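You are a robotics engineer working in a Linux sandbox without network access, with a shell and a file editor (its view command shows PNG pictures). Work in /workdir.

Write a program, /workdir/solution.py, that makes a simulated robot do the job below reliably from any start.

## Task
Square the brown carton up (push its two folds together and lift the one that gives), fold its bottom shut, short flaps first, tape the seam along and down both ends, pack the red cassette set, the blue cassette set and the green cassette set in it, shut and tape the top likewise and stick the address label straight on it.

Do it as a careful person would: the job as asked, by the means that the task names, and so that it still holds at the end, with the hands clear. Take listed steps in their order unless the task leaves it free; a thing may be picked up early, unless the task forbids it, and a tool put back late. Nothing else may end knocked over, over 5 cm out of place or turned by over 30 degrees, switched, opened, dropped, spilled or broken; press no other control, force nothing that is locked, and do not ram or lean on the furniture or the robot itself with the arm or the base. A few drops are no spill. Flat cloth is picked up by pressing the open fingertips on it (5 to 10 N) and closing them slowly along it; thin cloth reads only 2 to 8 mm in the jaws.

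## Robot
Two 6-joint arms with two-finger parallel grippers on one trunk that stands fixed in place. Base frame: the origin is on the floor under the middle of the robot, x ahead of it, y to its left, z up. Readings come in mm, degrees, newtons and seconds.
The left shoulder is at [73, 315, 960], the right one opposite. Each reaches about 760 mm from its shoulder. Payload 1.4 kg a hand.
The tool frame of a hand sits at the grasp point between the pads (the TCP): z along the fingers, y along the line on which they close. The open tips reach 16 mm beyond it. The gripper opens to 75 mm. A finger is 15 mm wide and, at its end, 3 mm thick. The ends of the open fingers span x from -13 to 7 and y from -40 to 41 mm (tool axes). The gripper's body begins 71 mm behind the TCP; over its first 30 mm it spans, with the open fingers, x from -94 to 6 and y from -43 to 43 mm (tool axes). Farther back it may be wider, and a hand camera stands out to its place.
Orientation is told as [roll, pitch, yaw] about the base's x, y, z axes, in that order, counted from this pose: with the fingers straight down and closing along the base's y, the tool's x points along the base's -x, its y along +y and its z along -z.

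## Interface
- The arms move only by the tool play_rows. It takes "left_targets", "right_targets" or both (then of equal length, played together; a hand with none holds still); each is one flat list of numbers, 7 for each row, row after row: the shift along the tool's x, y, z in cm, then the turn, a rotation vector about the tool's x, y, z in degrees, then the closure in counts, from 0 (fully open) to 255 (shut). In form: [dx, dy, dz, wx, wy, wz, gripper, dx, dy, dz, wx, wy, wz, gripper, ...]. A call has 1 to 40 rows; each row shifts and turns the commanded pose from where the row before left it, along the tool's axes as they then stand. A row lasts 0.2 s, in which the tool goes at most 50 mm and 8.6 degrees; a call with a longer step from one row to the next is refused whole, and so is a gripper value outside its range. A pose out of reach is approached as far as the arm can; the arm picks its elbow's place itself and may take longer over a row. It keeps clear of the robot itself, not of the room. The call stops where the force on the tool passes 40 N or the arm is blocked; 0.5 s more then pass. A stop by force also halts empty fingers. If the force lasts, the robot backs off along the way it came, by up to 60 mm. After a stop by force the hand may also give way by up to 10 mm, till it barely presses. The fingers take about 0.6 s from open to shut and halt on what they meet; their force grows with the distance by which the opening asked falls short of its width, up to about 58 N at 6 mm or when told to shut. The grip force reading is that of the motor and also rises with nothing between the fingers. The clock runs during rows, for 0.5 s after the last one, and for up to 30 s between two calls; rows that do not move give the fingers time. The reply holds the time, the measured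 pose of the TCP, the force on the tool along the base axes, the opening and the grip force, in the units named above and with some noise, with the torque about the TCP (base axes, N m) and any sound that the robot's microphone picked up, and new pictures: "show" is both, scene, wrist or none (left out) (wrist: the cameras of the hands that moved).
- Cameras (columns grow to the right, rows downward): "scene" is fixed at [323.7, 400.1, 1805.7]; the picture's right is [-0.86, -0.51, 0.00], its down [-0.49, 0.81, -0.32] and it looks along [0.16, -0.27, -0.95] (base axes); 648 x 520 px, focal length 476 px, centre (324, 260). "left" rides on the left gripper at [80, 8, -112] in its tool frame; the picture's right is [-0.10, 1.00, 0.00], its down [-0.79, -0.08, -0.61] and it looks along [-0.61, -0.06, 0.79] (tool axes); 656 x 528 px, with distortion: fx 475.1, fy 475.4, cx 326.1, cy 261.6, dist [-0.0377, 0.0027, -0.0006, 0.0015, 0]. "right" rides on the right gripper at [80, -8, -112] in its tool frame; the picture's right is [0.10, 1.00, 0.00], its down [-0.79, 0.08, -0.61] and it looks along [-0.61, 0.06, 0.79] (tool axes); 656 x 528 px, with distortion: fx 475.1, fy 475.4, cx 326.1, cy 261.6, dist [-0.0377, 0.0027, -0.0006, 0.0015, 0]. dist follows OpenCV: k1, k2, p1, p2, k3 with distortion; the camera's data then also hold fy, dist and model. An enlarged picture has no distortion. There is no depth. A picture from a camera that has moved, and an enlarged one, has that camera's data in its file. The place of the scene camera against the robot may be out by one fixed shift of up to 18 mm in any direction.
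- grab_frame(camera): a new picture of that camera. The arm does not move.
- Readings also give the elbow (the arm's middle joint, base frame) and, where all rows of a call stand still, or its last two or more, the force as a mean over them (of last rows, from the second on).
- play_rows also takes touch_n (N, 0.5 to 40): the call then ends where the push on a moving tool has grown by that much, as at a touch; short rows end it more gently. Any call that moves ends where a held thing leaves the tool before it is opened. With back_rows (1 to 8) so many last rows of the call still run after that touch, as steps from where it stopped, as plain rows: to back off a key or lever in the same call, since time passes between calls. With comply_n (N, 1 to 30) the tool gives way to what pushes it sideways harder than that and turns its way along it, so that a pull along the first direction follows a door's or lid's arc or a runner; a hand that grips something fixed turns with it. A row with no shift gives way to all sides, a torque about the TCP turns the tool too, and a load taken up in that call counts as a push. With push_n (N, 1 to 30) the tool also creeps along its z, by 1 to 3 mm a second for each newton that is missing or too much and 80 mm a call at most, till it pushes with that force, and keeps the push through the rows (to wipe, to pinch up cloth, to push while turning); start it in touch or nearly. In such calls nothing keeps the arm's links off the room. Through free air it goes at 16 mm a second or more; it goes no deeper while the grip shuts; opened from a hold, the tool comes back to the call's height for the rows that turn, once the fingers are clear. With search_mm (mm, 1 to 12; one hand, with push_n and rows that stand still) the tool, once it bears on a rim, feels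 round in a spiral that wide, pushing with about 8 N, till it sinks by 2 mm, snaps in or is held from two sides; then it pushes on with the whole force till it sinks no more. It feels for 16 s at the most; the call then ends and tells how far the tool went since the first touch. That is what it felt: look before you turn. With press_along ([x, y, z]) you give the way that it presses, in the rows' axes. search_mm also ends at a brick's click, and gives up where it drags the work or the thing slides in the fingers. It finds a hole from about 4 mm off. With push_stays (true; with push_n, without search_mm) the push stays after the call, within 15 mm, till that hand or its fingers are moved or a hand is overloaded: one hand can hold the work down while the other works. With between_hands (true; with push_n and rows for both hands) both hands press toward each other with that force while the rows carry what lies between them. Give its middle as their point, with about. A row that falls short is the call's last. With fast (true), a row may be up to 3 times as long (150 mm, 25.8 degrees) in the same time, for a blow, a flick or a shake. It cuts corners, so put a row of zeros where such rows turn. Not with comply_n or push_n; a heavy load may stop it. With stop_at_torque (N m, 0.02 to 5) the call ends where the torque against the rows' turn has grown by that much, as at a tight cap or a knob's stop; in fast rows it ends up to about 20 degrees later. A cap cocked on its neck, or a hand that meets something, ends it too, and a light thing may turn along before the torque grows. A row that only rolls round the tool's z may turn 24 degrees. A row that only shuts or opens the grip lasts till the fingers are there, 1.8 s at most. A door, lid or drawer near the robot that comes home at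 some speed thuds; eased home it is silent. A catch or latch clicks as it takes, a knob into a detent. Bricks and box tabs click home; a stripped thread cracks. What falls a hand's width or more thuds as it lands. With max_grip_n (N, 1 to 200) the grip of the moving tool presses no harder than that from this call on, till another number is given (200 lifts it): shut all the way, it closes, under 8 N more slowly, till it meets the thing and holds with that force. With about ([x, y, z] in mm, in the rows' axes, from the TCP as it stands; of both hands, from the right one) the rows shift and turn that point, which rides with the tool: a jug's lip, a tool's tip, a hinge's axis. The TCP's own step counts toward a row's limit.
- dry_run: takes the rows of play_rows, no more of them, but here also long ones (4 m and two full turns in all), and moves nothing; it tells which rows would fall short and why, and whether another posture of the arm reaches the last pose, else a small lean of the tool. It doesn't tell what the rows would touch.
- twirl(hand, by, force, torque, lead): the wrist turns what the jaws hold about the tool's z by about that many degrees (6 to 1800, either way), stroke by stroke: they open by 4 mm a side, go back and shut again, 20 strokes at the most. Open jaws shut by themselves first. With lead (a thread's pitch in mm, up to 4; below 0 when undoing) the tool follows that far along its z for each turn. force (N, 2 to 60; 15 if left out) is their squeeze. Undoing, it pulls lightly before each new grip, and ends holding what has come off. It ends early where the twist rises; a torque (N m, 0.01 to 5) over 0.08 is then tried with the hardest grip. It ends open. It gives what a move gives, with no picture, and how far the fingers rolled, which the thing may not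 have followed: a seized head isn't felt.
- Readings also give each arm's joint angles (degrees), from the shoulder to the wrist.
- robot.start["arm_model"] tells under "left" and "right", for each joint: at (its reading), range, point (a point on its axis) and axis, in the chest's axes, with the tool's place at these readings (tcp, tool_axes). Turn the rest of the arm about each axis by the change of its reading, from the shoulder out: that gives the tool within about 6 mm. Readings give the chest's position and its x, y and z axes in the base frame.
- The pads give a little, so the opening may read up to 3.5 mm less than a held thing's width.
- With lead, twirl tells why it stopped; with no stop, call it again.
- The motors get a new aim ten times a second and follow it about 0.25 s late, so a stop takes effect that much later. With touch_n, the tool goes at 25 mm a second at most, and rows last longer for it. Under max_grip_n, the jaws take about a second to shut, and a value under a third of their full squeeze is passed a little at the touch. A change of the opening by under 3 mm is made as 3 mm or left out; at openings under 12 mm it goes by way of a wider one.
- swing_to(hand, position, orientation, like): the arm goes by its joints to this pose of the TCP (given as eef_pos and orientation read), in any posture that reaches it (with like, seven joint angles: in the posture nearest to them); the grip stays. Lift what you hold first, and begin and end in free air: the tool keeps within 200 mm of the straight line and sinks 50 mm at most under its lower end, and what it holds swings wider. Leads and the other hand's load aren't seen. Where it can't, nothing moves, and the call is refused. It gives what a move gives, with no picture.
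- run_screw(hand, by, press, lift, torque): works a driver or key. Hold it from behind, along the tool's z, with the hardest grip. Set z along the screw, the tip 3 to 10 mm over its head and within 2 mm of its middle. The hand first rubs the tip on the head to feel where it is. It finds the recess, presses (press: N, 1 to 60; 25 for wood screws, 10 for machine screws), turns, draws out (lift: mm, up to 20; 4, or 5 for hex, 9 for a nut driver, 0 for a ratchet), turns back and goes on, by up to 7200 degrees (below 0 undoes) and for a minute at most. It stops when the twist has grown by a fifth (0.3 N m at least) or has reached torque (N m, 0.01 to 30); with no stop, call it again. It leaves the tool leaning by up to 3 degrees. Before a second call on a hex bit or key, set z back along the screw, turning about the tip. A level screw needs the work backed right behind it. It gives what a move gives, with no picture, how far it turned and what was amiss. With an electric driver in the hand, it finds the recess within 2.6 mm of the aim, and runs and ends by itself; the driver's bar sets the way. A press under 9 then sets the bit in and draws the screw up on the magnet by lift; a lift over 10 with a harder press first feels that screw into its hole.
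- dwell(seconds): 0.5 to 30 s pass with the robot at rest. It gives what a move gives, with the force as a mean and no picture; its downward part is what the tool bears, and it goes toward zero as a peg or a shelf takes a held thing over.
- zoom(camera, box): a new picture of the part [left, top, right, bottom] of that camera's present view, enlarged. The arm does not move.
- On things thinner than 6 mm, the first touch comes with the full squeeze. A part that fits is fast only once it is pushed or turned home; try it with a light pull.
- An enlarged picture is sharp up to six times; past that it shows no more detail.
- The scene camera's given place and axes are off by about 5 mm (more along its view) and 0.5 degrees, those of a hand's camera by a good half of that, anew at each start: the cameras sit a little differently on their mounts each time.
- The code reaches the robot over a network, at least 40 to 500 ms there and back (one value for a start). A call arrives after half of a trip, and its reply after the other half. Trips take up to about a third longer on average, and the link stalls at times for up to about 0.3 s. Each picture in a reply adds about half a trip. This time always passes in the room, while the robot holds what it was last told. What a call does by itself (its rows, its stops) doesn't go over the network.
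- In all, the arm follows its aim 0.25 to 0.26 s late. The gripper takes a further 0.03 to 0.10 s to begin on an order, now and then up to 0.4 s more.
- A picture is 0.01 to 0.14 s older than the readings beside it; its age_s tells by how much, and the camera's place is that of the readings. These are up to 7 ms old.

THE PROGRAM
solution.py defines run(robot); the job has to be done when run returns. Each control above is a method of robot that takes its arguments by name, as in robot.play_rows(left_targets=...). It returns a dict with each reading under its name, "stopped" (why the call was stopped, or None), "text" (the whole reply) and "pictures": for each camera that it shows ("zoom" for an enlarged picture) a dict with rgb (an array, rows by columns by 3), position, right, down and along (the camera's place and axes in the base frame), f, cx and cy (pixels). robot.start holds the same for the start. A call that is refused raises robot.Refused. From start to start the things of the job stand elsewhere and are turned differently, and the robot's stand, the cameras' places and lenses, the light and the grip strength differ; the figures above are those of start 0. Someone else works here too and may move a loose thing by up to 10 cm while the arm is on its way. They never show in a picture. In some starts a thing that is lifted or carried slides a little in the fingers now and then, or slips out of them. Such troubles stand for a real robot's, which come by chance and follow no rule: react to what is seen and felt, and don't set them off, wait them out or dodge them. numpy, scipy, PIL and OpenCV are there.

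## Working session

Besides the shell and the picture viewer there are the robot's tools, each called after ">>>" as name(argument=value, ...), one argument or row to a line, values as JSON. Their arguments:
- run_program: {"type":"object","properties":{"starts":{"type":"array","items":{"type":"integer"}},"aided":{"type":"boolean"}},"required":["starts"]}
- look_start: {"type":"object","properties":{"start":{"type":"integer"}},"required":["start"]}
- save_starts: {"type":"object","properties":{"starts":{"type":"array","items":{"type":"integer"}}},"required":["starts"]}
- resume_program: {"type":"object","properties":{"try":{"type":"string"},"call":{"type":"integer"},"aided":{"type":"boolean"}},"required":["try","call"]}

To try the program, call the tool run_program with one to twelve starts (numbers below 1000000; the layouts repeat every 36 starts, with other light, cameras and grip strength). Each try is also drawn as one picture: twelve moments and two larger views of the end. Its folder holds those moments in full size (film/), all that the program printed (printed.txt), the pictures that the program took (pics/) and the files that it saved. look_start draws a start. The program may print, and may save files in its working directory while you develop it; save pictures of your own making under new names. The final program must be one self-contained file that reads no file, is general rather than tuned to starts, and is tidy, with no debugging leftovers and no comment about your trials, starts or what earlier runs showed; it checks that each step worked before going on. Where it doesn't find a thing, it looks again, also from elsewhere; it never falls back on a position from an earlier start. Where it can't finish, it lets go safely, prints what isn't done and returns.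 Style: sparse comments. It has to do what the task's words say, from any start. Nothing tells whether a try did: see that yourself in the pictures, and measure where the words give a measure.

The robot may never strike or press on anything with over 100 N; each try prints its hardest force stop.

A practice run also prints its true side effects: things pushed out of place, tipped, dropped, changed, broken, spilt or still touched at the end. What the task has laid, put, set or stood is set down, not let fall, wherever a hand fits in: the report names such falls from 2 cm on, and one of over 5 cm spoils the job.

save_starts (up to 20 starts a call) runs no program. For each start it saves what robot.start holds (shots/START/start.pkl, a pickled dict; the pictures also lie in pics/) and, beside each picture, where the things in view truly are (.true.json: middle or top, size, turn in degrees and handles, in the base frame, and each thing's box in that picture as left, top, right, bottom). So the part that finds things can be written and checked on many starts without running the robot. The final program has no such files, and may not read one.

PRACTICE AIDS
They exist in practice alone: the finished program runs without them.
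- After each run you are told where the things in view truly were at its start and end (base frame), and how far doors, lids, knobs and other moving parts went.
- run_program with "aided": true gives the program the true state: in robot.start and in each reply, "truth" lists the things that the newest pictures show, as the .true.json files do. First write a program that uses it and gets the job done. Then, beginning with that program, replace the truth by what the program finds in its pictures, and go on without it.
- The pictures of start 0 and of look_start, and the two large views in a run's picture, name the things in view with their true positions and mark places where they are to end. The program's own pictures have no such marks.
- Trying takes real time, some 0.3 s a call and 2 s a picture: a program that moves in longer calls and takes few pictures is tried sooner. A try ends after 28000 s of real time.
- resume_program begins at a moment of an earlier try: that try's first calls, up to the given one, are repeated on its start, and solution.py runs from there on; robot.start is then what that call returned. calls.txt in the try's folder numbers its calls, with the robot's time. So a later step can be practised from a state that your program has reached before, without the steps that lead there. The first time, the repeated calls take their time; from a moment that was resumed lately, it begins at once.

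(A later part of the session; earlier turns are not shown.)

```bash
cd /workdir && wc -l src/*.py && cat src/shut.py
```

```text
   108 src/bench.py
    69 src/box.py
   102 src/calib.py
    57 src/cam.py
   359 src/carry.py
     1 src/cfg.py
   102 src/dbg.py
   167 src/erect.py
   123 src/eyes.py
    95 src/find.py
   270 src/flat.py
   158 src/kin.py
   195 src/label.py
    92 src/main.py
   364 src/motion.py
    46 src/pack.py
     1 src/res.py
   134 src/see.py
   146 src/shut.py
   140 src/shut_ctx10.py
    94 src/shut_old.py
    89 src/space.py
   228 src/steps.py
   305 src/tape.py
    24 src/tape_old.py
   149 src/turn.py
    11 src/x0.py
    30 src/x1.py
     5 src/x10.py
    46 src/x11.py
    11 src/x12.py
    22 src/x13.py
    16 src/x2.py
    23 src/x3.py
    16 src/x4.py
    37 src/x5.py
    50 src/x6.py
    30 src/x7.py
    20 src/x8.py
    22 src/x9.py
    31 src/x_basic.py
  3988 total
CREASE = 160.0, 390.0
FAR, NEAR, FIRST, SECOND = FLAPS
FAR_FINGER = vec(0, -39, 16)


def poke(box, flap, angles, radius, along):
    """Where a fingertip bears on a flap at these angles, and the force that it takes."""
    angles = np.asarray(angles, float)
    push = -box.flap_axes(flap, angles)[..., 0] * (CREASE[flap[0]] / radius * np.clip(angles / 15, 0, 1))[:, None]
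    return box.on_flap(flap, angles, radius, along, 4), push


def tip_path(side, tips, forces, Rs, at=TIP):
    return [braced(side, t - R @ at, R, f, at) for t, f, R in zip(tips, forces, np.broadcast_to(Rs, (len(tips), 3, 3)))]


def tip_plan(a, side, tips, Rs, blocks, touched, width=0, at=TIP, other=False):
    Rs = repeated(Rs, len(tips)) if Rs.ndim == 3 else Rs
    ps = tips - Rs @ at
    return a.score(side, ps, Rs, width, blocks, touched, other), ps, Rs


def carton_parts(box):
    return [box.body(False)] + [box.flap(f) for f in FLAPS]


def parts(b):
    """The things on the table, with the carton as its body and its four flaps."""
    return b.blocks('carton') + carton_parts(b.box)


def pinch(b, side, p, R):
    b.a.closure[side] = counts(36)
    b.a.reach(side, p - R[:, 2] * 60, R, parts(b))
    b.a.move(side, p, R, speed=15)
    b.a.grip(side, 0, max_grip_n=30)


def unpinch(a, side, p, R):
    a.move(side, p, R, speed=8)
    a.grip(side, 22)
    a.shift(side, -R[:, 2] * 60, speed=15)


def bearing_down(side, ps, Rs):
    return [braced(side, p, R, -Z * 2, np.zeros(3)) for p, R in zip(ps, Rs)]


def straddle_plan(a, box, blocks):
    """The open left hand leads the near short flap down; the open right hand follows on the far one and spans both."""
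    length, across = box.axes.T[:2]
    lead = vec(-12, 0, 8, 15, 22, 30, 38, 45, 52, 60, 70, 80, 90, 100, 100, 100, 100)
    trail = vec(-12, 0, 9, 18, 27, 35, 42, 47, 51, 55, 58, 60, 62, 65, 76, 87, 97)
    ways = {'left': (*poke(box, NEAR, lead, np.interp(lead, (0, 60), (58, 42)), 0), frame(length * sin(54) - Z * cos(54), across), TIP),
            'right': (*poke(box, FAR, trail, 62.5, -25), rot(length, np.interp(trail, (0, 97), (35, 17))) @ frame(-Z, -length), FAR_FINGER)}
    around = blocks + [box.flap(f) for f in LONG]
    score = min(tip_plan(a, s, tips, np.broadcast_to(Rs, (1, len(tips), 3, 3)), around, [], 75, at)[0][0] for s, (tips, _, Rs, at) in ways.items())
    return score, {s: tip_path(s, *way) for s, way in ways.items()}


def first_plan(a, box, blocks):
    """The best way for the left hand to pinch the first long flap and fold it: score, positions, axes and the flap's angles."""
    box = box.but(folds=(95, 95, *box.folds[2:]))
    along, radius, lean, last = np.array(list(itertools.product((75, 82, 88), (42, 50, 56), (65, 72, 80), (76, 70))), float).T[..., None]
    angles = min(box.folds[2], 40) + (last - min(box.folds[2], 40)) * np.linspace(0, 1, 13)
    ps, Rs = box.on_flap(FIRST, angles, radius, along), box.flap_axes(FIRST, angles) @ rot(X, 180 - lean) @ rot(Z, -90)
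    near = [box.body(False)] + [box.flap(f) for f in FLAPS if f != FIRST]
    score = np.minimum(a.score('left', ps[:, ::3], Rs[:, ::3], 6, blocks, near, False), a.score('left', *approach(ps, Rs), 36, blocks + near, other=False))
    return best_path((np.minimum(score, 7) - (76 - last[:, 0]) / 3, ps, Rs, angles))


def fold_short(b):
    """Pushes both short flaps flat; the right hand stays on them."""
    a, box = b.a, b.box
    length = box.axes[:, 0]
    score, paths = straddle_plan(a, box, b.blocks('carton'))
    note('straddle', score, paths['left'][0][1].T @ box.axes)
    a.travel_both({s: (path[0][0] - path[0][1][:, 2] * 50, path[0][1]) for s, path in paths.items()}, (75, 75), parts(b))
    if b.box_moved():
        return False
    a.play({s: glide(a.aim[s], path[0], 15) for s, path in paths.items()})
    a.work(paths)
    for _ in range(4):
        off = (a.point('right') - box.middle) @ length + 1
        note('right', (a.point('right') - box.middle) @ box.axes, 'left', (a.point('left') - box.middle) @ box.axes)
        if abs(off) < 2:
            break
        a.shift('right', -length * off, speed=4)
    spy(b, 'straddled')
    a.shift('left', Z * 15 - length * 15, speed=8)
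    a.shift('left', Z * 10 - length * 50)
    b.set_box(box.but(folds=(97, 97, *box.folds[2:])))
    return True


def fold_long(b, straddled):
    """The left hand folds one long flap over the short ones and holds it while the right hand folds the other."""
    a, box, blocks = b.a, b.box, b.blocks('carton')
    across = box.axes[:, 1]
    score, ps, Rs, bends = first_plan(a, box, blocks)
    note('first', score, (ps[0] - box.middle) @ box.axes, Rs[0].T @ box.axes)
    pinch(b, 'left', ps[0], Rs[0])
    path, (low, high) = bearing_down('left', ps, Rs), np.searchsorted(bends, (42, 66))
    a.play({'left': path[:low + 2]})
    if straddled:
        a.shift('right', Z * 25 - across * 3, speed=8)
        a.shift('right', Z * 64 - across * 27)
    a.work({'left': path[low + 2:] + path[-1:] * 35 + path[high:][::-1]})
    spy(b, 'first')
    b.set_box(box.but(folds=(90, 90, bends[high], box.folds[3])))
    angles = vec(-18, -8, 0, 7, 15, 22, 27, 32, 36, 41, 46, 52, 60, 69, 78, 86) + min(0, box.folds[3]) * np.linspace(1, 0, 16)
    tips, forces = poke(box, SECOND, angles, 60, -62)
    leans = hands(bearing(across) + vec(0, 15, 30), (30, 42), (0,))
    score, _, axes = best_path(tip_plan(a, 'right', tips, leans, blocks, [box.flap(SECOND, angles), box.body(False)]))
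    note('second', score, axes[0].T @ box.axes)
    pushing = tip_path('right', tips, forces, axes)
    a.closure['right'] = 255
    a.travel('right', *pushing[0], parts(b))
    yielding_at = np.interp(angles, (31, 51), (high, low)).round().astype(int)
    holding_back = [braced('left', ps[i], Rs[i], -Z * 2 - f * (0.85, 0.85, 0), np.zeros(3)) for i, f in zip(yielding_at, forces)]
    a.work({'right': pushing + pushing[-1:] * 15, 'left': holding_back})
    spy(b, 'second')
    a.play({'right': list(zip(tips - axes @ TIP, axes))[:3:-1], 'left': holding_back[:-4:-1] + path[low:low + 1]})
    unpinch(a, 'left', ps[max(low - 1, 0)], Rs[max(low - 1, 0)])
    a.shift('right', Z * 40 - across * 20)


def see_flaps(b):
    b.see_box((10, 5, 1 + 3 * (b.box.under.max() < 45), 12), [b.box.but(folds=f) for f in ((85, 85, 39, 44), (85, 85, 30, 0), (55, 55, 10, 10))])


def shut(b):
    """Folds the upper end's flaps in, the short ones first, till the long ones stay leaning over them."""
    for _ in range(6):
        if b.box.folds[2:].min() > 28:
            return
        trapped = b.box.folds[2:].max() > 25
        if not trapped:
            square(b)
        elif first_plan(b.a, b.box, b.blocks('carton'))[0] < 0:
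            bring_box(b, b.spot)
        if trapped or fold_short(b):
            fold_long(b, not trapped)
            b.set_box(b.box.but(folds=(85, 85, 39, 44)))
        see_flaps(b)
    raise Trouble('the flaps do not stay folded')
```

```bash
cd /workdir && cat src/main.py
```

```text
def work_spot(b, height, under):
    """Where the standing carton is best folded and taped."""
    a, blocks = b.a, b.blocks('carton', *ORDER)
    places = sorted(itertools.product(range(410, 561, 15), range(-150, 101, 20), range(-55, -14, 5)),
                    key=lambda p: norm(vec(p[0] - 485, p[1] + 50, (p[2] + 40) * 4)))

    def room(box):
        rim = outline(Block((*box.middle[:2], TABLE + 30), box.axes, box.body().size))
        return min(inside(b.table, rim).min() - 10, gap(rim, blocks[1:]) - 25)

    spot, score = first_good((Carton((x, y, TABLE + height), yaw, under=[under] * 4) for x, y, yaw in places),
                             (room, lambda box: 9 - gun_hindrance(b, box), lambda box: taping_plan(a, box, b.blocks('carton', 'gun', *ORDER))[0],
                              lambda box: first_plan(a, box, blocks)[0] + 4,
                              lambda box: straddle_plan(a, box, blocks)[0] + 1, lambda box: pressing_plan(a, box, blocks)[0] + 1,
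                              lambda box: squaring_plan(a, tube_track(box.but(shear=76), box, 140, box), blocks)[0] + 3 if under == 0 else 8), 8)
    note('spot', score, place_of(spot))
    return spot


def find_things(b):
    b.take_stock()
    b.spot, b.turning = work_spot(b, 119, 0), turning_place(b)
    b.standing = standing_place(b)
    b.opening = opening_place(b)


def shut_top(b):
    b.spot = work_spot(b, 50, 90)
    shut(b)


STEPS = (('survey the table', Bench.get_bearings), ('find the things', find_things), ('make room', make_room),
         ('open the carton', open_carton), ('stand it up', stand_up), ('square it', square), ('fold the bottom shut', shut),
         ('tape the bottom', tape), ('turn it over', turn_over), ('pack it', pack), ('fold the top shut', shut_top),
         ('tape the top', tape), ('stick the label on', stick_label))


def let_go(b):
    """Sets down what the hands hold, except the label, takes them off the carton and parks them."""
    a = b.a
    sides = SIDES if b.label_held is None else ['left']
    for side in sides:
        if side == 'right' and a.weight[side] is not None:
            a.shift(side, Z * 60)
            put_gun_back(b)
        if a.load[side] is not None:
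            a.feel(side, -Z, 220)
            a.hold(side, None)
        a.move(side, *a.pose(side))
        if a.point(side)[2] < TABLE + 250:
            a.grip(side, min(75, a.opening(side) + 12))
            a.shift(side, Z * 20 - a.aim[side][1][:, 2] * 60, speed=12)
    for side in sides:
        a.park(side, b.blocks())


def look_again(b):
    if b.opening is None:
        return
    if is_lying(b.box):
        see_lying(b, b.box.shear, 2, 30, 60)
    else:
        see_flaps(b)
    glance(b)


def attempt(b, *actions):
    """Does the actions in turn; returns what went wrong, or None."""
    try:
        for action in actions:
            action(b)
    except (Trouble, b.a.robot.Refused) as trouble:
        note('TROUBLE', repr(trouble), ' '.join(f.name for f in traceback.extract_tb(trouble.__traceback__)[1:]))
        return trouble
    return None


def run(robot):
    b = Bench(robot)
    for i, (_, step) in enumerate(STEPS):
        trouble = attempt(b, step)
        for last in (False, False, True):
            if trouble is None:
                break
            if last or isinstance(trouble, Slipped):
                b.label_held = None
            attempt(b, let_go)
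            if last:
                print(f'Stopped because {trouble}. Not done: ' + '; '.join(name for name, _ in STEPS[i:]))
                return
            trouble = attempt(b, look_again, step)
    print('The carton is packed, taped and labelled.')
```

```bash
cd /workdir && cat src/motion.py
```

```text
class Trouble(Exception):
    """A step did not work."""


class Blocked(Trouble):
    """An arm was stopped on its way."""


class NoWay(Trouble):
    """An arm has no free way to its place."""


class Slipped(Trouble):
    """A held thing has left the fingers."""


def glide(a, b, speed=30.0, turn=6.0, about=None, steps=None):
    """Poses along the straight way from pose a to pose b; about is the tool point that goes straight."""
    about = np.zeros(3) if about is None else about
    w = rotvec(a[1].T @ b[1])
    pa, pb = a[0] + a[1] @ about, b[0] + b[1] @ about
    far = max(np.linalg.norm(pb - pa), np.linalg.norm(b[0] - a[0]))
    n = steps or int(max(1, np.ceil(far / speed), np.ceil(np.linalg.norm(w) / turn)))
    path = []
    for t in np.arange(1, n + 1) / n:
        R = a[1] @ from_rotvec(w * t)
        path.append((pa + (pb - pa) * t - R @ about, R))
    return path


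def through(stops, speed=30.0, turn=6.0, about=None):
    return [pose for ends in zip(stops, stops[1:]) for pose in glide(*ends, speed, turn, about)]


def holding(pose, grip):
    return pose[0] + pose[1] @ grip[0], pose[1] @ grip[1]


def repeated(Rs, count):
    return np.repeat(Rs[:, None], count, 1)


def first_good(options, tests, enough):
    """The first option that scores enough in all the tests, else the one that does best; and its score."""
    chosen, best = None, -np.inf
    for option in options:
        score = enough
        for test in tests:
            if score > best:
                score = min(score, test(option))
        if score > best:
            chosen, best = option, score
        if best >= enough:
            break
    return chosen, best


def parked(side):
    return forward(side, vec(-40, -5, 88, 75, 90, 0))[:2]


def counts(width):
    return int(np.clip(255 * (1 - width / 75), 0, 255))


class Arms:
    """Keeps the commanded poses of both hands and plays paths on them."""

    def __init__(self, robot):
        self.robot = robot
        self.reply = robot.start
        self.trim = {s: np.zeros(6) for s in SIDES}
        self.weight = {s: None for s in SIDES}
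        self.aim = {s: self.pose(s) for s in SIDES}
        self.command = {s: self.told(s) for s in SIDES}
        self.closure = {s: 0 if self.opening(s) > 70 else 255 for s in SIDES}
        self.load = {s: None for s in SIDES}
        self.random = np.random.default_rng(0)
        self.heard = []

    def resume(self):
        """Takes the hands' aims from where they are."""
        self.aim = {s: self.pose(s) for s in SIDES}

    def told(self, side):
        return np.array(self.reply[side + '_eef_pos']), from_rpy(self.reply[side + '_orientation'])

    def joints(self, side):
        """The true angles of the joints."""
        q = read_joints(side, *self.told(side)) + ZERO[side]
        return q + droop(side, q, self.weight[side])

    def pose(self, side):
        return forward(side, self.joints(side))[:2]

    def opening(self, side):
        return self.reply[side + '_opening']

    def force(self, side):
        return np.array(self.reply.get(side + '_mean force', self.reply[side + '_wrist_force']))

    def borne(self, side, p, R, *closure):
        """The pose to ask for so that the hand with its load comes to (p, R)."""
        q = inverse(side, p, R)[0]
        sag = 0 if self.weight[side] is None else yielding(side, q, *self.weight[side])
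        return *read_pose(side, q - droop(side, q, self.weight[side]) - ZERO[side] + sag + self.trim[side]), *closure

    def rows(self, side, path):
        p0, R0 = self.command[side]
        rows = []
        for p, R, *closure in path:
            if closure:
                self.closure[side] = closure[0]
            rows += [*(R0.T @ (p - p0) / 10), *rotvec(R0.T @ R), self.closure[side]]
            p0, R0 = p, R
        return [float(v) for v in rows]

    def refine(self, paths):
        """Splits the steps that are too long for one row."""
        fine, last = {s: [] for s in paths}, dict(self.command)
        for row in zip(*paths.values()):
            steps = max(len(glide(last[s], pose, 48, 8.3)) for s, pose in zip(paths, row))
            for s, pose in zip(paths, row):
                fine[s] += glide(last[s], pose, steps=steps)[:-1] + [pose]
                last[s] = pose
        return fine

    def play(self, paths, **options):
        """Plays {side: poses} together; returns why it stopped early, or None."""
        count = max(len(p) for p in paths.values())
        paths = {s: list(p) + [p[-1] if p else self.aim[s]] * (count - len(p)) for s, p in paths.items()}
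        todo, self.heard, alarms = {s: [self.borne(s, *pose) for pose in p] for s, p in paths.items()}, [], 0
        while any(todo.values()):
            todo = self.refine(todo)
            stopped = self.send({s: p[:40] for s, p in todo.items()}, options)
            lost = re.search(r'row (\d+) \((\w+) hand\): the held thing left', stopped or '')
            if stopped:
                note('STOP', self.reply['time'], stopped)
                self.aim.update({s: self.pose(s) for s in paths})
            if lost and (alarms == 3 or not self.still_holds(lost[2])):
                raise Slipped('a thing keeps slipping out of the fingers')
            if stopped and not lost:
                return stopped
            todo, alarms = {s: p[int(lost[1]) - 1 if lost else 40:] for s, p in todo.items()}, alarms + bool(lost)
        self.aim.update({s: p[-1][:2] for s, p in paths.items()})
        return None

    def send(self, paths, options):
        self.reply = self.robot.play_rows(**{s + '_targets': self.rows(s, p) for s, p in paths.items()}, **options)
        text, stopped = self.reply['text'], self.reply['stopped']
        self.heard += re.findall(r'\w+', ' '.join(re.findall('heard:(.*)', text)))
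        short = re.findall(r'short by ([\d.]+) mm and ([\d.]+) degrees', text)
        amiss = 'would meet' in text or any(float(far) > 6 or float(turn) > 3 for far, turn in short)
        if 'out of reach' in text: note('REACH', text.partition('out of reach')[2][:160].replace('\n', ' '))
        for side in SIDES if stopped else paths:
            self.command[side] = self.told(side) if stopped or amiss else paths[side][-1][:2]
        return stopped or ('out of reach' if amiss else None)

    def still_holds(self, side):
        """Lets the fingers come to rest and returns whether something is between them."""
        for _ in range(4):
            width, self.reply = self.opening(side), self.robot.dwell(seconds=1)
            if width - self.opening(side) < 1:
                break
        note('holds?', self.opening(side))
        return self.opening(side) > 1.5

    def work(self, paths, **options):
        if self.play(paths, **options) and self.reply['stopped']:
            raise Blocked('a hand is held up at its work')

    def follow(self, side, path, **options):
        """Plays a path through free air, and makes up for it if the arm then stands off its aim."""
        self.trim[side] = np.zeros(6)
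        stopped = self.play({side: path}, **options)
        if not stopped and np.abs(self.posture(side) - self.joints(side)).max() > (1.6 if self.weight[side] is None else 4):
            note('resync', side, self.posture(side) - self.joints(side))
            self.command[side] = self.borne(side, *self.pose(side))
            stopped = self.play({side: path[-1:] * 2})
        return stopped

    def level(self, side):
        """In free air: trims the joints until they read as they are meant to."""
        for _ in range(2):
            self.trim[side] = self.trim[side] + self.posture(side) - self.joints(side)
            self.play({side: [self.aim[side]] * 2})

    def move(self, side, p, R=None, speed=30.0, turn=6.0, about=None, rest=0, **options):
        goal = (np.array(p, float), self.aim[side][1] if R is None else R)
        return self.play({side: glide(self.aim[side], goal, speed, turn, about) + [goal] * rest}, **options)

    def shift(self, side, d, **options):
        return self.move(side, self.aim[side][0] + d, **options)

    def grip(self, side, width, **options):
        self.closure[side] = counts(width)
        self.play({side: [self.aim[side]]}, **options)
        return self.opening(side)

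    def hold(self, side, balls, weight=0.0, at=None):
        """Notes what the hand carries: balls round it, and its weight and where that acts, in the tool's axes."""
        self.load[side], self.weight[side] = balls, (Z * weight, at) if weight else None

    def posture(self, side):
        return inverse(side, *self.aim[side])[0]

    def width(self, side):
        return max(self.opening(side), 75 * (1 - self.closure[side] / 255))

    def balls(self, side):
        return arm_balls(side, self.posture(side), self.width(side), self.load[side])

    def clearance(self, side, q, blocks, other=True):
        balls = arm_balls(side, q, self.width(side), self.load[side])
        clear = np.minimum(gap(balls, blocks), gap(balls[..., 4:, :], ROBOT_BODY))
        return np.minimum(clear, gap_between(balls, self.balls(OTHER[side]))) if other else clear

    def route(self, side, goal, blocks, margin=25.0):
        """Postures from here to the goal between which the joints can turn evenly without a knock."""
        start = self.posture(side)
        ends = np.clip(self.clearance(side, np.array([start, goal]), blocks) - 3, -50, margin)
        tcp = forward(side, np.array([start, goal]))[0]

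        def free(a, b):
            q = np.linspace(a, b, int(np.abs(a - b).max() / 2.5) + 2)
            p = forward(side, q)[0]
            need = np.minimum(margin, (ends + 0.2 * norm(p[:, None] - tcp)).min(-1))
            return (self.clearance(side, q, blocks) >= need).all()

        if free(start, goal):
            return [start, goal]
        trees = [[start]], [[goal]]
        for pose, tree in zip((self.aim[side], forward(side, goal)), trees):
            for d in (Z * 60, Z * 150, pose[1][:, 2] * -80, pose[1][:, 2] * -80 + Z * 80):
                q, room = inverse(side, pose[0] + d, pose[1])
                if room > 4 and free(tree[0][0], q):
                    tree.append([tree[0][0], q])
        pairs = sorted(itertools.product(*trees), key=lambda t: len(t[0]) + len(t[1]))
        for a, b in pairs:
            if free(a[-1], b[-1]):
                return a + b[::-1]
        for attempt in range(400):
            q = (start + goal) / 2 + vec(0, -20, -10, 0, 0, 0) + self.random.normal(0, 12 + attempt / 10, 6)
            q = np.clip(q, LIMITS[:, 0] + 8, LIMITS[:, 1] - 8)
            q[2] = max(q[2], 55)
            if self.clearance(side, q, blocks) < margin or norm(inverse(side, *forward(side, q)[:2])[0] - q) > 1:
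                continue
            reached = []
            for tree in trees:
                branch = next((b for b in tree[:12] if free(b[-1], q)), None)
                if branch is not None:
                    reached.append(branch)
                    tree.append(branch + [q])
            if len(reached) == 2:
                return reached[0] + [q] + reached[1][::-1]
        raise NoWay(f'the {side} arm has no free way')

    def travel_path(self, side, p, R, blocks, speed=42.0, turn=7.5, margin=25.0):
        goal, room = inverse(side, np.array(p, float), R)
        if room < 0 or self.clearance(side, goal, blocks) < -3:
            raise NoWay(f'the {side} arm cannot get to its place')
        stops = self.route(side, goal, blocks, margin)
        q = np.concatenate([np.linspace(a, b, 60) for a, b in zip(stops, stops[1:])])
        ps, Rs, _ = forward(side, q)
        cost = np.maximum.reduce([norm(np.diff(ps, axis=0)) / speed, np.abs(np.diff(q, axis=0)).max(-1) / 12,
                                  norm(rotvec(np.swapaxes(Rs[:-1], 1, 2) @ Rs[1:])) / turn])
        cost = np.concatenate([[0], np.cumsum(cost + 1e-6)])
        at = np.linspace(0, cost[-1], int(cost[-1]) + 2)[1:]
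        at = np.insert(at, -1, at[-1] - 0.3 * at[0])
        return list(zip(*forward(side, np.column_stack([np.interp(at, cost, j) for j in q.T]))[:2]))

    def travel(self, side, p, R, blocks, margin=25.0):
        for _ in range(3):
            if not self.follow(side, self.travel_path(side, p, R, blocks, margin=margin)) or norm(self.pose(side)[0] - p) < 12:
                return
        raise Blocked(f'the {side} arm is held up on its way')

    def reach(self, side, p, R, blocks):
        """Travels to a pose, with the other arm parked if it is in the way."""
        try:
            self.travel(side, p, R, blocks)
        except NoWay:
            self.park(OTHER[side], blocks)
            self.travel(side, p, R, blocks)

    def score(self, side, p, R, width, blocks, touched=(), other=True, load=None):
        """How good paths (last but one axis of p) are: joint room and clearance, capped where ample."""
        q, room = inverse(side, p, R)
        score = np.minimum(room.min(-1), 15) - 30 * (np.abs(np.diff(q, axis=-2)) > 120).any((-1, -2))
        for part in np.array_split(np.flatnonzero(score > -5), 1 + room.size // 400):
            balls = arm_balls(side, q[part], width, load)
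            clear = np.minimum(gap(balls, blocks), gap(balls[..., 4:, :], ROBOT_BODY))
            clear = np.minimum(clear, gap(arm_balls(side, q[part], width, tips=False), touched) + 6)
            if other:
                clear = np.minimum(clear, gap_between(balls, self.balls(OTHER[side])) - 4)
            score[part] = np.minimum(score[part], clear.min(-1) * 0.75)
        return score

    def pair(self, plans, widths=(0, 0), count=30):
        """Of each hand's (scores, positions, axes), the best two paths on which the arms stay apart, and their score."""
        tops = [np.argsort(-plans[s][0])[:count] for s in SIDES]
        moments = np.unique(np.r_[1, np.linspace(0, plans['left'][1].shape[1] - 1, 7)].astype(int))
        left, right = (arm_balls(s, inverse(s, *(x[top][:, moments] for x in plans[s][1:]))[0], width)
                       for s, top, width in zip(SIDES, tops, widths))
        apart = np.array([gap_between(balls, right).min(-1) for balls in left])
        scores = [plans[s][0][top] for s, top in zip(SIDES, tops)]
        total = np.minimum(np.minimum.outer(*scores), (apart - 6) / 2)
        best = np.unravel_index(np.argmax(total + 0.05 * np.add.outer(*scores)), total.shape)
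        return total[best], {s: (plans[s][1][top[i]], plans[s][2][top[i]]) for s, top, i in zip(SIDES, tops, best)}

    def lag(self, side, at=TIP):
        (p, R), (aim, axes) = self.pose(side), self.aim[side]
        return aim + axes @ at - p - R @ at

    def feel(self, side, way, far, step=5.0, at=TIP):
        """Creeps along way until the tool's point at stays behind; returns where that point is, or None."""
        free = self.lag(side, at) @ way
        for _ in range(int(np.ceil(far / step))):
            self.shift(side, way * step, speed=step / 2)
            if self.reply['stopped'] or self.lag(side, at) @ way - free > 2.5:
                p, R = self.pose(side)
                return p + R @ at
        return None

    def park(self, side, blocks):
        try:
            self.travel(side, *parked(side), blocks)
        except NoWay:
            self.travel(side, *parked(side), blocks, margin=8)

    def point(self, side, at=TIP):
        p, R = self.pose(side)
        return p + R @ at

    def settle(self, side, goal, at=TIP, within=0.8, mask=1.0):
        """Corrects the command until the tool's point at reads as goal."""
        for _ in range(4):
            miss = (goal - self.point(side, at)) * mask
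            if norm(miss) < within:
                break
            self.shift(side, miss * min(1.0, 8 / norm(miss)), speed=4)

    def travel_both(self, goals, widths, blocks):
        """Brings both hands to their goals, one after the other, in an order that leaves room."""
        self.closure = {s: counts(width) for s, width in zip(SIDES, widths)}
        if any(self.opening(s) > width + 10 for s, width in zip(SIDES, widths)):
            self.play({s: [self.aim[s]] for s in SIDES})
        for first in (*SIDES, None):
            if first is None:
                first = 'left'
                self.park('right', blocks)
            home = self.aim[first]
            try:
                path = self.travel_path(first, *goals[first], blocks)
                self.aim[first] = goals[first]
                self.travel_path(OTHER[first], *goals[OTHER[first]], blocks)
            except NoWay:
                continue
            finally:
                self.aim[first] = home
            if self.follow(first, path):
                self.travel(first, *goals[first], blocks)
            return self.travel(OTHER[first], *goals[OTHER[first]], blocks)
        raise NoWay('the arms cannot both get to their places')
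```

```bash
cd /workdir && cat src/bench.py src/box.py src/erect.py
```

```text
ORDER = ('red', 'blue', 'green')
SIGHTS = ((0, 50, 430), (25, 68, 520), (-25, 38, 480), (0, 78, 600))


class Bench:
    """The robot and what it knows of the things on the table."""

    def __init__(self, robot):
        self.a = Arms(robot)
        self.e = Eyes(self.a)
        self.things, self.packed = {}, []
        self.surveyed = self.table = self.box = self.gun = self.gun_home = self.gun_left = None
        self.label = self.label_held = self.label_laid = self.opening = self.standing = self.spot = self.turning = None

    def blocks(self, *without):
        return [TABLE_TOP] + [block for name, block in self.things.items() if not name.startswith(without)]

    def solids(self, *without):
        """What may stand between a camera and a thing."""
        return [Block(b.middle, b.axes, b.size * 0.85) for b in self.blocks(*without)[1:]]

    def set_box(self, box):
        self.box, self.things['carton'] = box, box.body()

    def set_gun(self, pose):
        self.gun = pose
        for name, middle, size in (('gun', (66, 0, 29), (178, 128, 58)), ('gun handle', (-88, -20, 25), (136, 34, 50))):
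            self.things[name] = Block(vec(*pose[:2], TABLE) + rot(Z, pose[2]) @ middle, pose[2], size)

    def set_label(self, pose):
        middle = vec(*pose[:2], TABLE + 38) + 14 * heading(pose[2] + 90)
        self.label, self.things['feeder'] = pose, Block(middle, pose[2], (122, 144, 76))

    def views(self, target, sides=SIDES, sight=SIGHTS[0], size=420.0):
        turn, dip, distance = sight
        for side in sides:
            self.e.aim(side, target, self.blocks(), bearing(target - FOOT[side]) + (10 + turn) * SIGN[side], dip, distance)
        return [self.e.hand(side) for side in sides] + [self.e.scene(target, size)]

    def search(self, name, find, target, sides=SIDES):
        """Looks toward the target from one place after another until find makes the thing out."""
        for turn, sight in enumerate(SIGHTS):
            found = find(self.views(target, sides, sight, 420 + 150 * turn))
            if found is not None:
                return found
        raise Trouble(f'the {name} is not to be seen')

    def find_box(self, views, guesses, loose):
        """The opened carton, in the likeliest of the guessed states, and how far it seems to stand over the table.

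        loose tells how far its place, its turn, its shear and its flaps may be out."""
        others, found = self.solids('carton'), []
        for anywhere, guess in itertools.product((False, True), guesses):
            if found and (found[-1][0] > 0.9 or anywhere and guess is guesses[0] and max(f[0] for f in found) > 0.72):
                break
            for box in elsewhere(views, guess, others) if anywhere else [guess]:
                model = lambda k: box.but(middle=box.middle + k[:3], axes=rot(Z, k[3]) @ box.axes, shear=box.shear + k[4], folds=box.folds + k[5:])
                sigma = np.r_[loose[0], loose[0], 3, loose[1:3], np.where(box.folds == 90, 0.1, loose[3])]
                k, support, _ = fit(lambda k: model(k).plates(), np.zeros(9), sigma, views, 'card', others, 10)
                found.append((support, model(k * (np.arange(9) != 2)), k[2]))
        support, box, lift = max(found, key=lambda f: f[0])
        note('  lift', lift, [f[0] * 100 for f in found])
        return (box, lift) if support > 0.66 else None

    def see_box(self, loose=(6, 3, 0.5, 3), guesses=()):
        """Finds the carton again, as it was last or as in one of the guesses."""
        box, lift = self.search('carton', lambda views: self.find_box(views, [self.box, *guesses], loose), self.box.middle)
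        self.e.shift(-0.6 * lift * Z, [self.e.whole])
        self.set_box(box)
        spy(self, 'seen')
        return box

    def box_moved(self, sides=SIDES):
        """With hands about to touch the carton: whether it is no longer where it was seen. If so, they back off."""
        a, box = self.a, self.box
        views = [self.e.hand(s) for s in sides] + [self.e.scene(box.middle, 520)]
        model = lambda k: box.but(middle=box.middle + k[:3], axes=rot(Z, k[3]) @ box.axes).plates()
        off, support, length = fit(model, (0, 0, 0, 0), (4, 4, 2, 1.5), views, 'card', self.solids('carton'), 10)
        note('moved?', off, support * 100, length)
        moved = length > 100 and (support < 0.5 or norm(off * (1, 1, 0, 1)) > 8)
        if moved:
            a.play({s: glide(a.aim[s], (a.aim[s][0] + Z * 40, a.aim[s][1])) for s in sides})
        return moved

    def get_bearings(self):
        self.surveyed, marks = self.e.survey()
        self.table, self.things['leaflet'] = find_table(self.surveyed), find_leaflet(marks)

    def take_stock(self):
        views, behind = self.surveyed, self.solids('carton', 'gun', 'feeder', *ORDER)

        def found(name, find):
            for x, y in ((350, 300), (350, -300), (550, 450), (550, -450), (450, 0), (450, 0)):
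                pose = find()
                if pose is not None:
                    return pose
                side = 'left' if y >= 0 else 'right'
                views.append(self.e.look(side, vec(x, y, TABLE), self.blocks() + [UNKNOWN], 0, 66, 480))
            raise Trouble(f'the {name} is not to be seen')

        flat = found('carton', lambda: find_flat(views, behind))
        self.set_gun(found('tape gun', lambda: find_gun(views, behind)))
        self.gun_home = self.gun_left = self.gun
        sets = [found(f'{c} cassette set', lambda: find_cassette(views, c, behind, self.blocks())) for c in ORDER]
        self.e.shift(-Z * np.mean([flat[3], np.median(sets, 0)[3] - 1]), views)
        self.set_box(lying(*flat[:3]))
        self.set_label(found('label', lambda: find_label(views, self.table, behind)))
        self.things.update({c: cassette(*pose[:3]) for c, pose in zip(ORDER, sets)})
LENGTH, WIDTH, DEPTH, FLAP = 200.0, 140.0, 96.0, 72.0
SHORT, LONG = [(0, 1), (0, -1)], [(1, 1), (1, -1)]
FLAPS = SHORT + LONG
CASSETTE = vec(112, 37, 72)


class Carton:
    """The carton: its middle, its axes (along its length, across it, out of the end being worked on),
    the angle between its walls and the angles by which the flaps of that end and of the other are folded in."""

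    def __init__(self, middle, axes, shear=90.0, folds=(0, 0, 0, 0), under=(0, 0, 0, 0)):
        self.middle, self.shear = np.array(middle, float), shear
        self.axes = rot(Z, axes) if np.isscalar(axes) else axes
        self.folds, self.under = np.array(folds, float), np.array(under, float)

    def but(self, **changes):
        return Carton(**{**vars(self), **changes})

    def at(self, *local):
        return self.middle + self.axes @ vec(*local)

    def wall(self, flap):
        """The middle of a wall (axis, sign) and its outward normal."""
        (axis, sign), c, s = flap, cos(self.shear), sin(self.shear)
        out = self.axes @ (Y if axis else vec(s, -c, 0)) * sign
        return self.at(*(vec(c, s, 0) * WIDTH if axis else X * LENGTH) * sign / 2) + 2 * out, out

    def flap_axes(self, flap, angle, end=1):
        """Outward, along the crease and toward the free edge, for a flap folded in by angle."""
        out, up = self.wall(flap)[1], self.axes[:, 2] * end
        crease = np.cross(up, out)
        return rot(crease, -np.asarray(angle, float)) @ np.column_stack([out, crease, up])

    def on_flap(self, flap, angle, radius, along=0.0, off=0.0, end=1):
        hinge = self.wall(flap)[0] + self.axes[:, 2] * (44, 48)[flap[0]] * end
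        local = np.stack(np.broadcast_arrays(off, along, radius), -1)[..., None]
        return hinge + (self.flap_axes(flap, angle, end) @ local)[..., 0]

    def flap(self, flap, angle=None, end=1):
        angle = (self.folds if end > 0 else self.under)[FLAPS.index(flap)] if angle is None else angle
        middle = self.on_flap(flap, angle, FLAP / 2, end=end)
        return Block(middle[..., None, :] if np.ndim(angle) else middle, self.flap_axes(flap, angle, end), (3, (134, 196)[flap[0]], FLAP))

    def walls(self):
        return [Block(self.wall(f)[0], self.flap_axes(f, 0), ((3, WIDTH, 88), (3, LENGTH, DEPTH))[f[0]]) for f in FLAPS]

    def plates(self):
        return self.walls() + [self.flap(f, end=end) for end in (1, -1) for f in FLAPS]

    def body(self, flaps=True):
        """A block round the carton, with or without the flaps of the end being worked on."""
        above, below = (FLAP * max(cos(f.min()), 0.03) for f in (self.folds if flaps else vec(90), self.under))
        size = LENGTH + 8 + WIDTH * abs(cos(self.shear)), WIDTH * sin(self.shear) + 8, DEPTH + above + below
        return Block(self.at(0, 0, (above - below) / 2), self.axes, size)


def lying(x, y, yaw, shear=2.0, lift=0.0):
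    """The carton on its front wall, whose middle is at (x, y), with its bottom as the end being worked on."""
    u = heading(yaw)
    middle = vec(x, y, TABLE + lift + 3.7 + WIDTH / 2 * sin(shear)) + u * WIDTH / 2 * cos(shear)
    return Carton(middle, np.column_stack([u, Z, np.cross(u, Z)]), shear)


def cassette(x, y, yaw, lift=0.0):
    return Block((x, y, TABLE + lift + CASSETTE[2] / 2), yaw, CASSETTE)


def toppled(x, y, yaw, lift=0.0):
    return Block((x, y, TABLE + lift + CASSETTE[1] / 2), rot(Z, yaw) @ rot(X, 90), CASSETTE)
def approach(ps, Rs, backs=(60, 30, 0)):
    """The poses by which the hand comes in along its fingers to the first pose of each path."""
    return ps[:, :1] - np.outer(backs, (1, 1, 1)) * Rs[:, :1, :, 2], repeated(Rs[:, 0], len(backs))


def best_path(plan):
    return [x[np.argmax(plan[0])] for x in plan]


def standing_plan(a, box, spot, blocks):
    """Score, path and hand for pinching the lying carton's upper bottom flap, turning it up and taking it over spot."""
    flap, t, options = (1, 1), np.linspace(0, 1, 25), []
    pitch, on = np.minimum(90, 144 * t), np.clip(1.5 * t - 0.4, 0, 1)
    middles = box.middle + np.outer(on, spot.middle - box.middle)
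    middles[:, 2] = TABLE + 74 * cos(pitch) + 120 * sin(pitch) + np.minimum(25, 100 * t)
    along, lean, roll = np.array(list(itertools.product((-50, -25, 0, 25, 50), range(-50, 51, 10), (90, -90))), float).T
    for side, bend in itertools.product(SIDES, (25, 35)):
        swing = wrap(bearing(spot.axes[:, 0]) - bearing(box.axes[:, 0]) + 90 + 90 * SIGN[side])
        track = [box.but(middle=m, axes=R) for m, R in zip(middles, rot(Z, swing * on) @ rot(box.axes[:, 0], -pitch) @ box.axes)]
        states = [(box, -bend, 20 - FLAP * sin(bend))] + [(c, angle, 0) for c, angle in zip(track, np.minimum(0, pitch - bend))]
        ps = np.stack([c.on_flap(flap, angle, 44, along, off) for c, angle, off in states], 1)
        Rs = np.array([c.flap_axes(flap, angle) for c, angle, _ in states]) @ (rot(X, 180 + lean) @ rot(Z, roll))[:, None]
        score = np.minimum.reduce([a.score(side, ps[:, 1::3], Rs[:, 1::3], 10, blocks, other=False),
                                   a.score(side, *approach(ps, Rs, (60, 45, 30, 15, 0)), 75, blocks + [box.flap(f) for f in FLAPS if f != flap], other=False) + 3,
                                   a.score(side, *approach(ps[:, ::-1], Rs[:, ::-1], (50, 0)), 40, blocks, other=False) + 3])
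        options.append((*best_path((np.minimum(score, 10) - np.abs(along) / 25 - bend / 10 + 2.5, ps, Rs)), side))
    return max(options, key=lambda option: option[0])


def is_lying(box):
    return box.axes[2, 1] > 0.7


def stand_up(b):
    """Stands the tube on its top flaps."""
    a = b.a
    for _ in range(5):
        if not is_lying(b.box):
            return
        if b.box.shear < 45:
            open_carton(b)
        box, tube = b.box, b.standing.but(shear=b.box.shear - 4)
        score, ps, Rs, side = standing_plan(a, box, b.standing, b.blocks('carton'))
        note('stand', score, side, ps[0], Rs[0][:, 2])
        if score < -3:
            bring_carton(b)
            continue
        a.park(OTHER[side], b.blocks())
        a.closure[side] = 0
        a.travel(side, ps[0] - Rs[0][:, 2] * 70, Rs[0], b.blocks())
        if b.box_moved([side]):
            see_lying(b, box.shear)
            continue
        a.play({side: through([a.aim[side], *zip(ps[:2], Rs)], 15)})
        if a.grip(side, 0, max_grip_n=30) < 1:
            a.grip(side, 75)
            a.play({side: through([a.aim[side], (ps[0], Rs[0]), (ps[0] - Rs[0][:, 2] * 70, Rs[0])], 15)})
            see_lying(b, box.shear)
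            continue
        spy(b, 'pinched')
        try:
            a.play({side: through(list(zip(ps, Rs))[1:])})
            spy(b, 'turned')
            a.shift(side, -Z * 6, speed=3)
            a.feel(side, -Z, 30)
        except Slipped:
            pass
        a.grip(side, 40)
        a.shift(side, -a.aim[side][1][:, 2] * 60)
        a.shift(side, Z * np.clip(TABLE + 268 - a.point(side)[2], 0, 45))
        b.set_box(tube)
        if not b.see_box((12, 6, 7, 6), [box, lying(*flat_pose(box), 30)]).axes[2, 2] > 0.7:
            see_lying(b, b.box.shear)
    raise Trouble('the carton does not get stood up')


def toward(box, goal, shares=(1, 2 / 3, 1 / 3)):
    """The carton as it is, at shares of its way to the goal."""
    w = rotvec(box.axes.T @ goal.axes)
    return [box.but(middle=box.middle + (goal.middle - box.middle) * t, axes=box.axes @ from_rotvec(w * t)) for t in shares]


def tube_track(box, via, far, goal):
    """The tube's states as it goes to via, is sheared to far and back to square there, and goes on to the goal."""
    leg = lambda c, end: [c.but(middle=p, axes=R) for p, R in glide((c.middle, c.axes), (end.middle, end.axes), 15, 4)]
    track = [box] + leg(box, via)
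    if far:
        track += [track[-1].but(shear=angle) for angle in (*np.linspace(box.shear, far, 13)[1:], *[far] * 12, *np.linspace(far, 90, 11))]
    return track + leg(track[-1], goal)


def flap_paths(a, side, flap, track, blocks):
    """Scores and paths for a hand that comes down on a long flap of the standing tube and takes it along the track."""
    along, lean, roll = np.array(list(itertools.product((-70, -45, -20, 0, 20, 45, 70), range(-70, 71, 10), (90, -90))), float).T
    states = [(track[0], track[0].folds[FLAPS.index(flap)], radius) for radius in (96, 46)] + [(c, 0, 46) for c in track[1:]] + [(track[-1], 0, 96)]
    ps = np.stack([c.on_flap(flap, angle, radius, along) for c, angle, radius in states], 1)
    Rs = np.array([c.flap_axes(flap, angle) for c, angle, _ in states]) @ (rot(X, 180 + lean) @ rot(Z, roll))[:, None]
    checked = np.linspace(2, len(states) - 1, 8).astype(int)
    score = np.minimum(a.score(side, ps[:, :2], Rs[:, :2], 40, blocks + [track[0].flap(f) for f in SHORT], [track[0].flap(flap)], False), 11)
    best = np.argsort(np.abs(along) / 50 - np.minimum(score, inverse(side, ps, Rs)[1].min(1)))[:48]
    score = np.minimum(score[best], a.score(side, ps[best][:, checked], Rs[best][:, checked], 10, blocks, other=False))
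    return score - np.abs(along[best]) / 50, ps[best], Rs[best]


def squaring_plan(a, track, blocks):
    return a.pair({s: flap_paths(a, s, flap, track, blocks) for s, flap in zip(SIDES, LONG)}, (36, 36), 24)


def carrying_by_flap(a, track, blocks):
    """One hand lifts the tube by a long flap and takes it along the track."""
    track = track[:1] + [box.but(middle=box.middle + Z * 22) for box in track] + track[-1:]
    options = [(best_path(flap_paths(a, s, flap, track, blocks)), s) for s in SIDES for flap in LONG]
    (score, ps, Rs), side = max(options, key=lambda option: option[0][0])
    return score, {side: (ps, Rs)}


def standing_place(b):
    """Where the tube is best stood up, so that both hands get at its flaps while it is still slanted."""
    blocks, spot = b.blocks('carton', *ORDER), place_of(b.spot)
    places = sorted(itertools.product(range(410, 491, 20), range(-90, 61, 25), range(-40, -4, 10)),
                    key=lambda p: norm((p - 0.75 * vec(425, -40, -17) - 0.25 * spot) * (1, 0.7, 2)))

    def room(box):
        rim = outline(Block((*box.middle[:2], TABLE + 30), box.axes, box.body().size))
        return min(inside(b.table, box.middle) / 3 - 22, gap(rim, blocks[1:]) - 25)

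    place, score = first_good((Carton((x, y, TABLE + 119), yaw, 50) for x, y, yaw in places),
                              (room, lambda box: squaring_plan(b.a, tube_track(box, box, 140, box), blocks)[0]), 7)
    note('standing', score, place_of(place))
    return place


def square(b):
    """Works the standing tube's creases until it stays square, and takes it to the work spot."""
    a, over = b.a, {1: 140.0, -1: 46.0}
    for _ in range(7):
        box, blocks = b.box, b.blocks('carton')
        way = 1 if box.shear < 90 else -1
        off = abs(box.shear - 90) > 4.5 and box.under.max() < 45
        if not off and at_spot(box, b.spot):
            return
        far, home = over[way] if off else None, b.standing if off else b.spot
        tracks = [tube_track(box, box, far, goal) for goal in toward(box, b.spot, (1, 0.5, 0) if off else (1, 0.7, 0.4))]
        track, score = first_good(tracks + [tube_track(box, home, far, home)], [lambda track: squaring_plan(a, track, blocks)[0]], 3)
        plan = squaring_plan
        if score < 0:
            tracks, plan, off = [tube_track(box, goal, None, goal) for goal in toward(box, home)], carrying_by_flap, False
            track = first_good(tracks, [lambda track: plan(a, track, blocks)[0]], 3)[0]
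        score, plans = plan(a, track, blocks)
        note('square', score, box.shear, over[way], list(plans), place_of(track[-1]))
        a.travel_both({s: parked(s) for s in SIDES} | {s: (ps[0], Rs[0]) for s, (ps, Rs) in plans.items()}, (38, 38), parts(b))
        if b.box_moved(plans):
            b.see_box((12, 6, 3, 4))
            continue
        a.play({s: glide(a.aim[s], (ps[1], Rs[1]), 15) + [(ps[1], Rs[1], 255)] for s, (ps, Rs) in plans.items()}, max_grip_n=30)
        spy(b, 'pinched')
        a.play({s: list(zip(ps, Rs))[1:-1] for s, (ps, Rs) in plans.items()})
        spy(b, 'sheared')
        a.play({s: [(ps[-2], Rs[-2], counts(36))] + glide(a.aim[s], (ps[-1], Rs[-1]), 15) for s, (ps, Rs) in plans.items()})
        b.set_box(track[-1])
        over[way] += off * np.clip(90 - b.see_box((6, 4, 6, 4)).shear, -10, 10)
    if abs(b.box.shear - 90) > 8:
        raise Trouble('the carton does not stay square')


def at_spot(box, spot):
    return norm((box.middle - spot.middle)[:2]) < 14 and box.axes[:, 0] @ spot.axes[:, 0] > cos(6)
```

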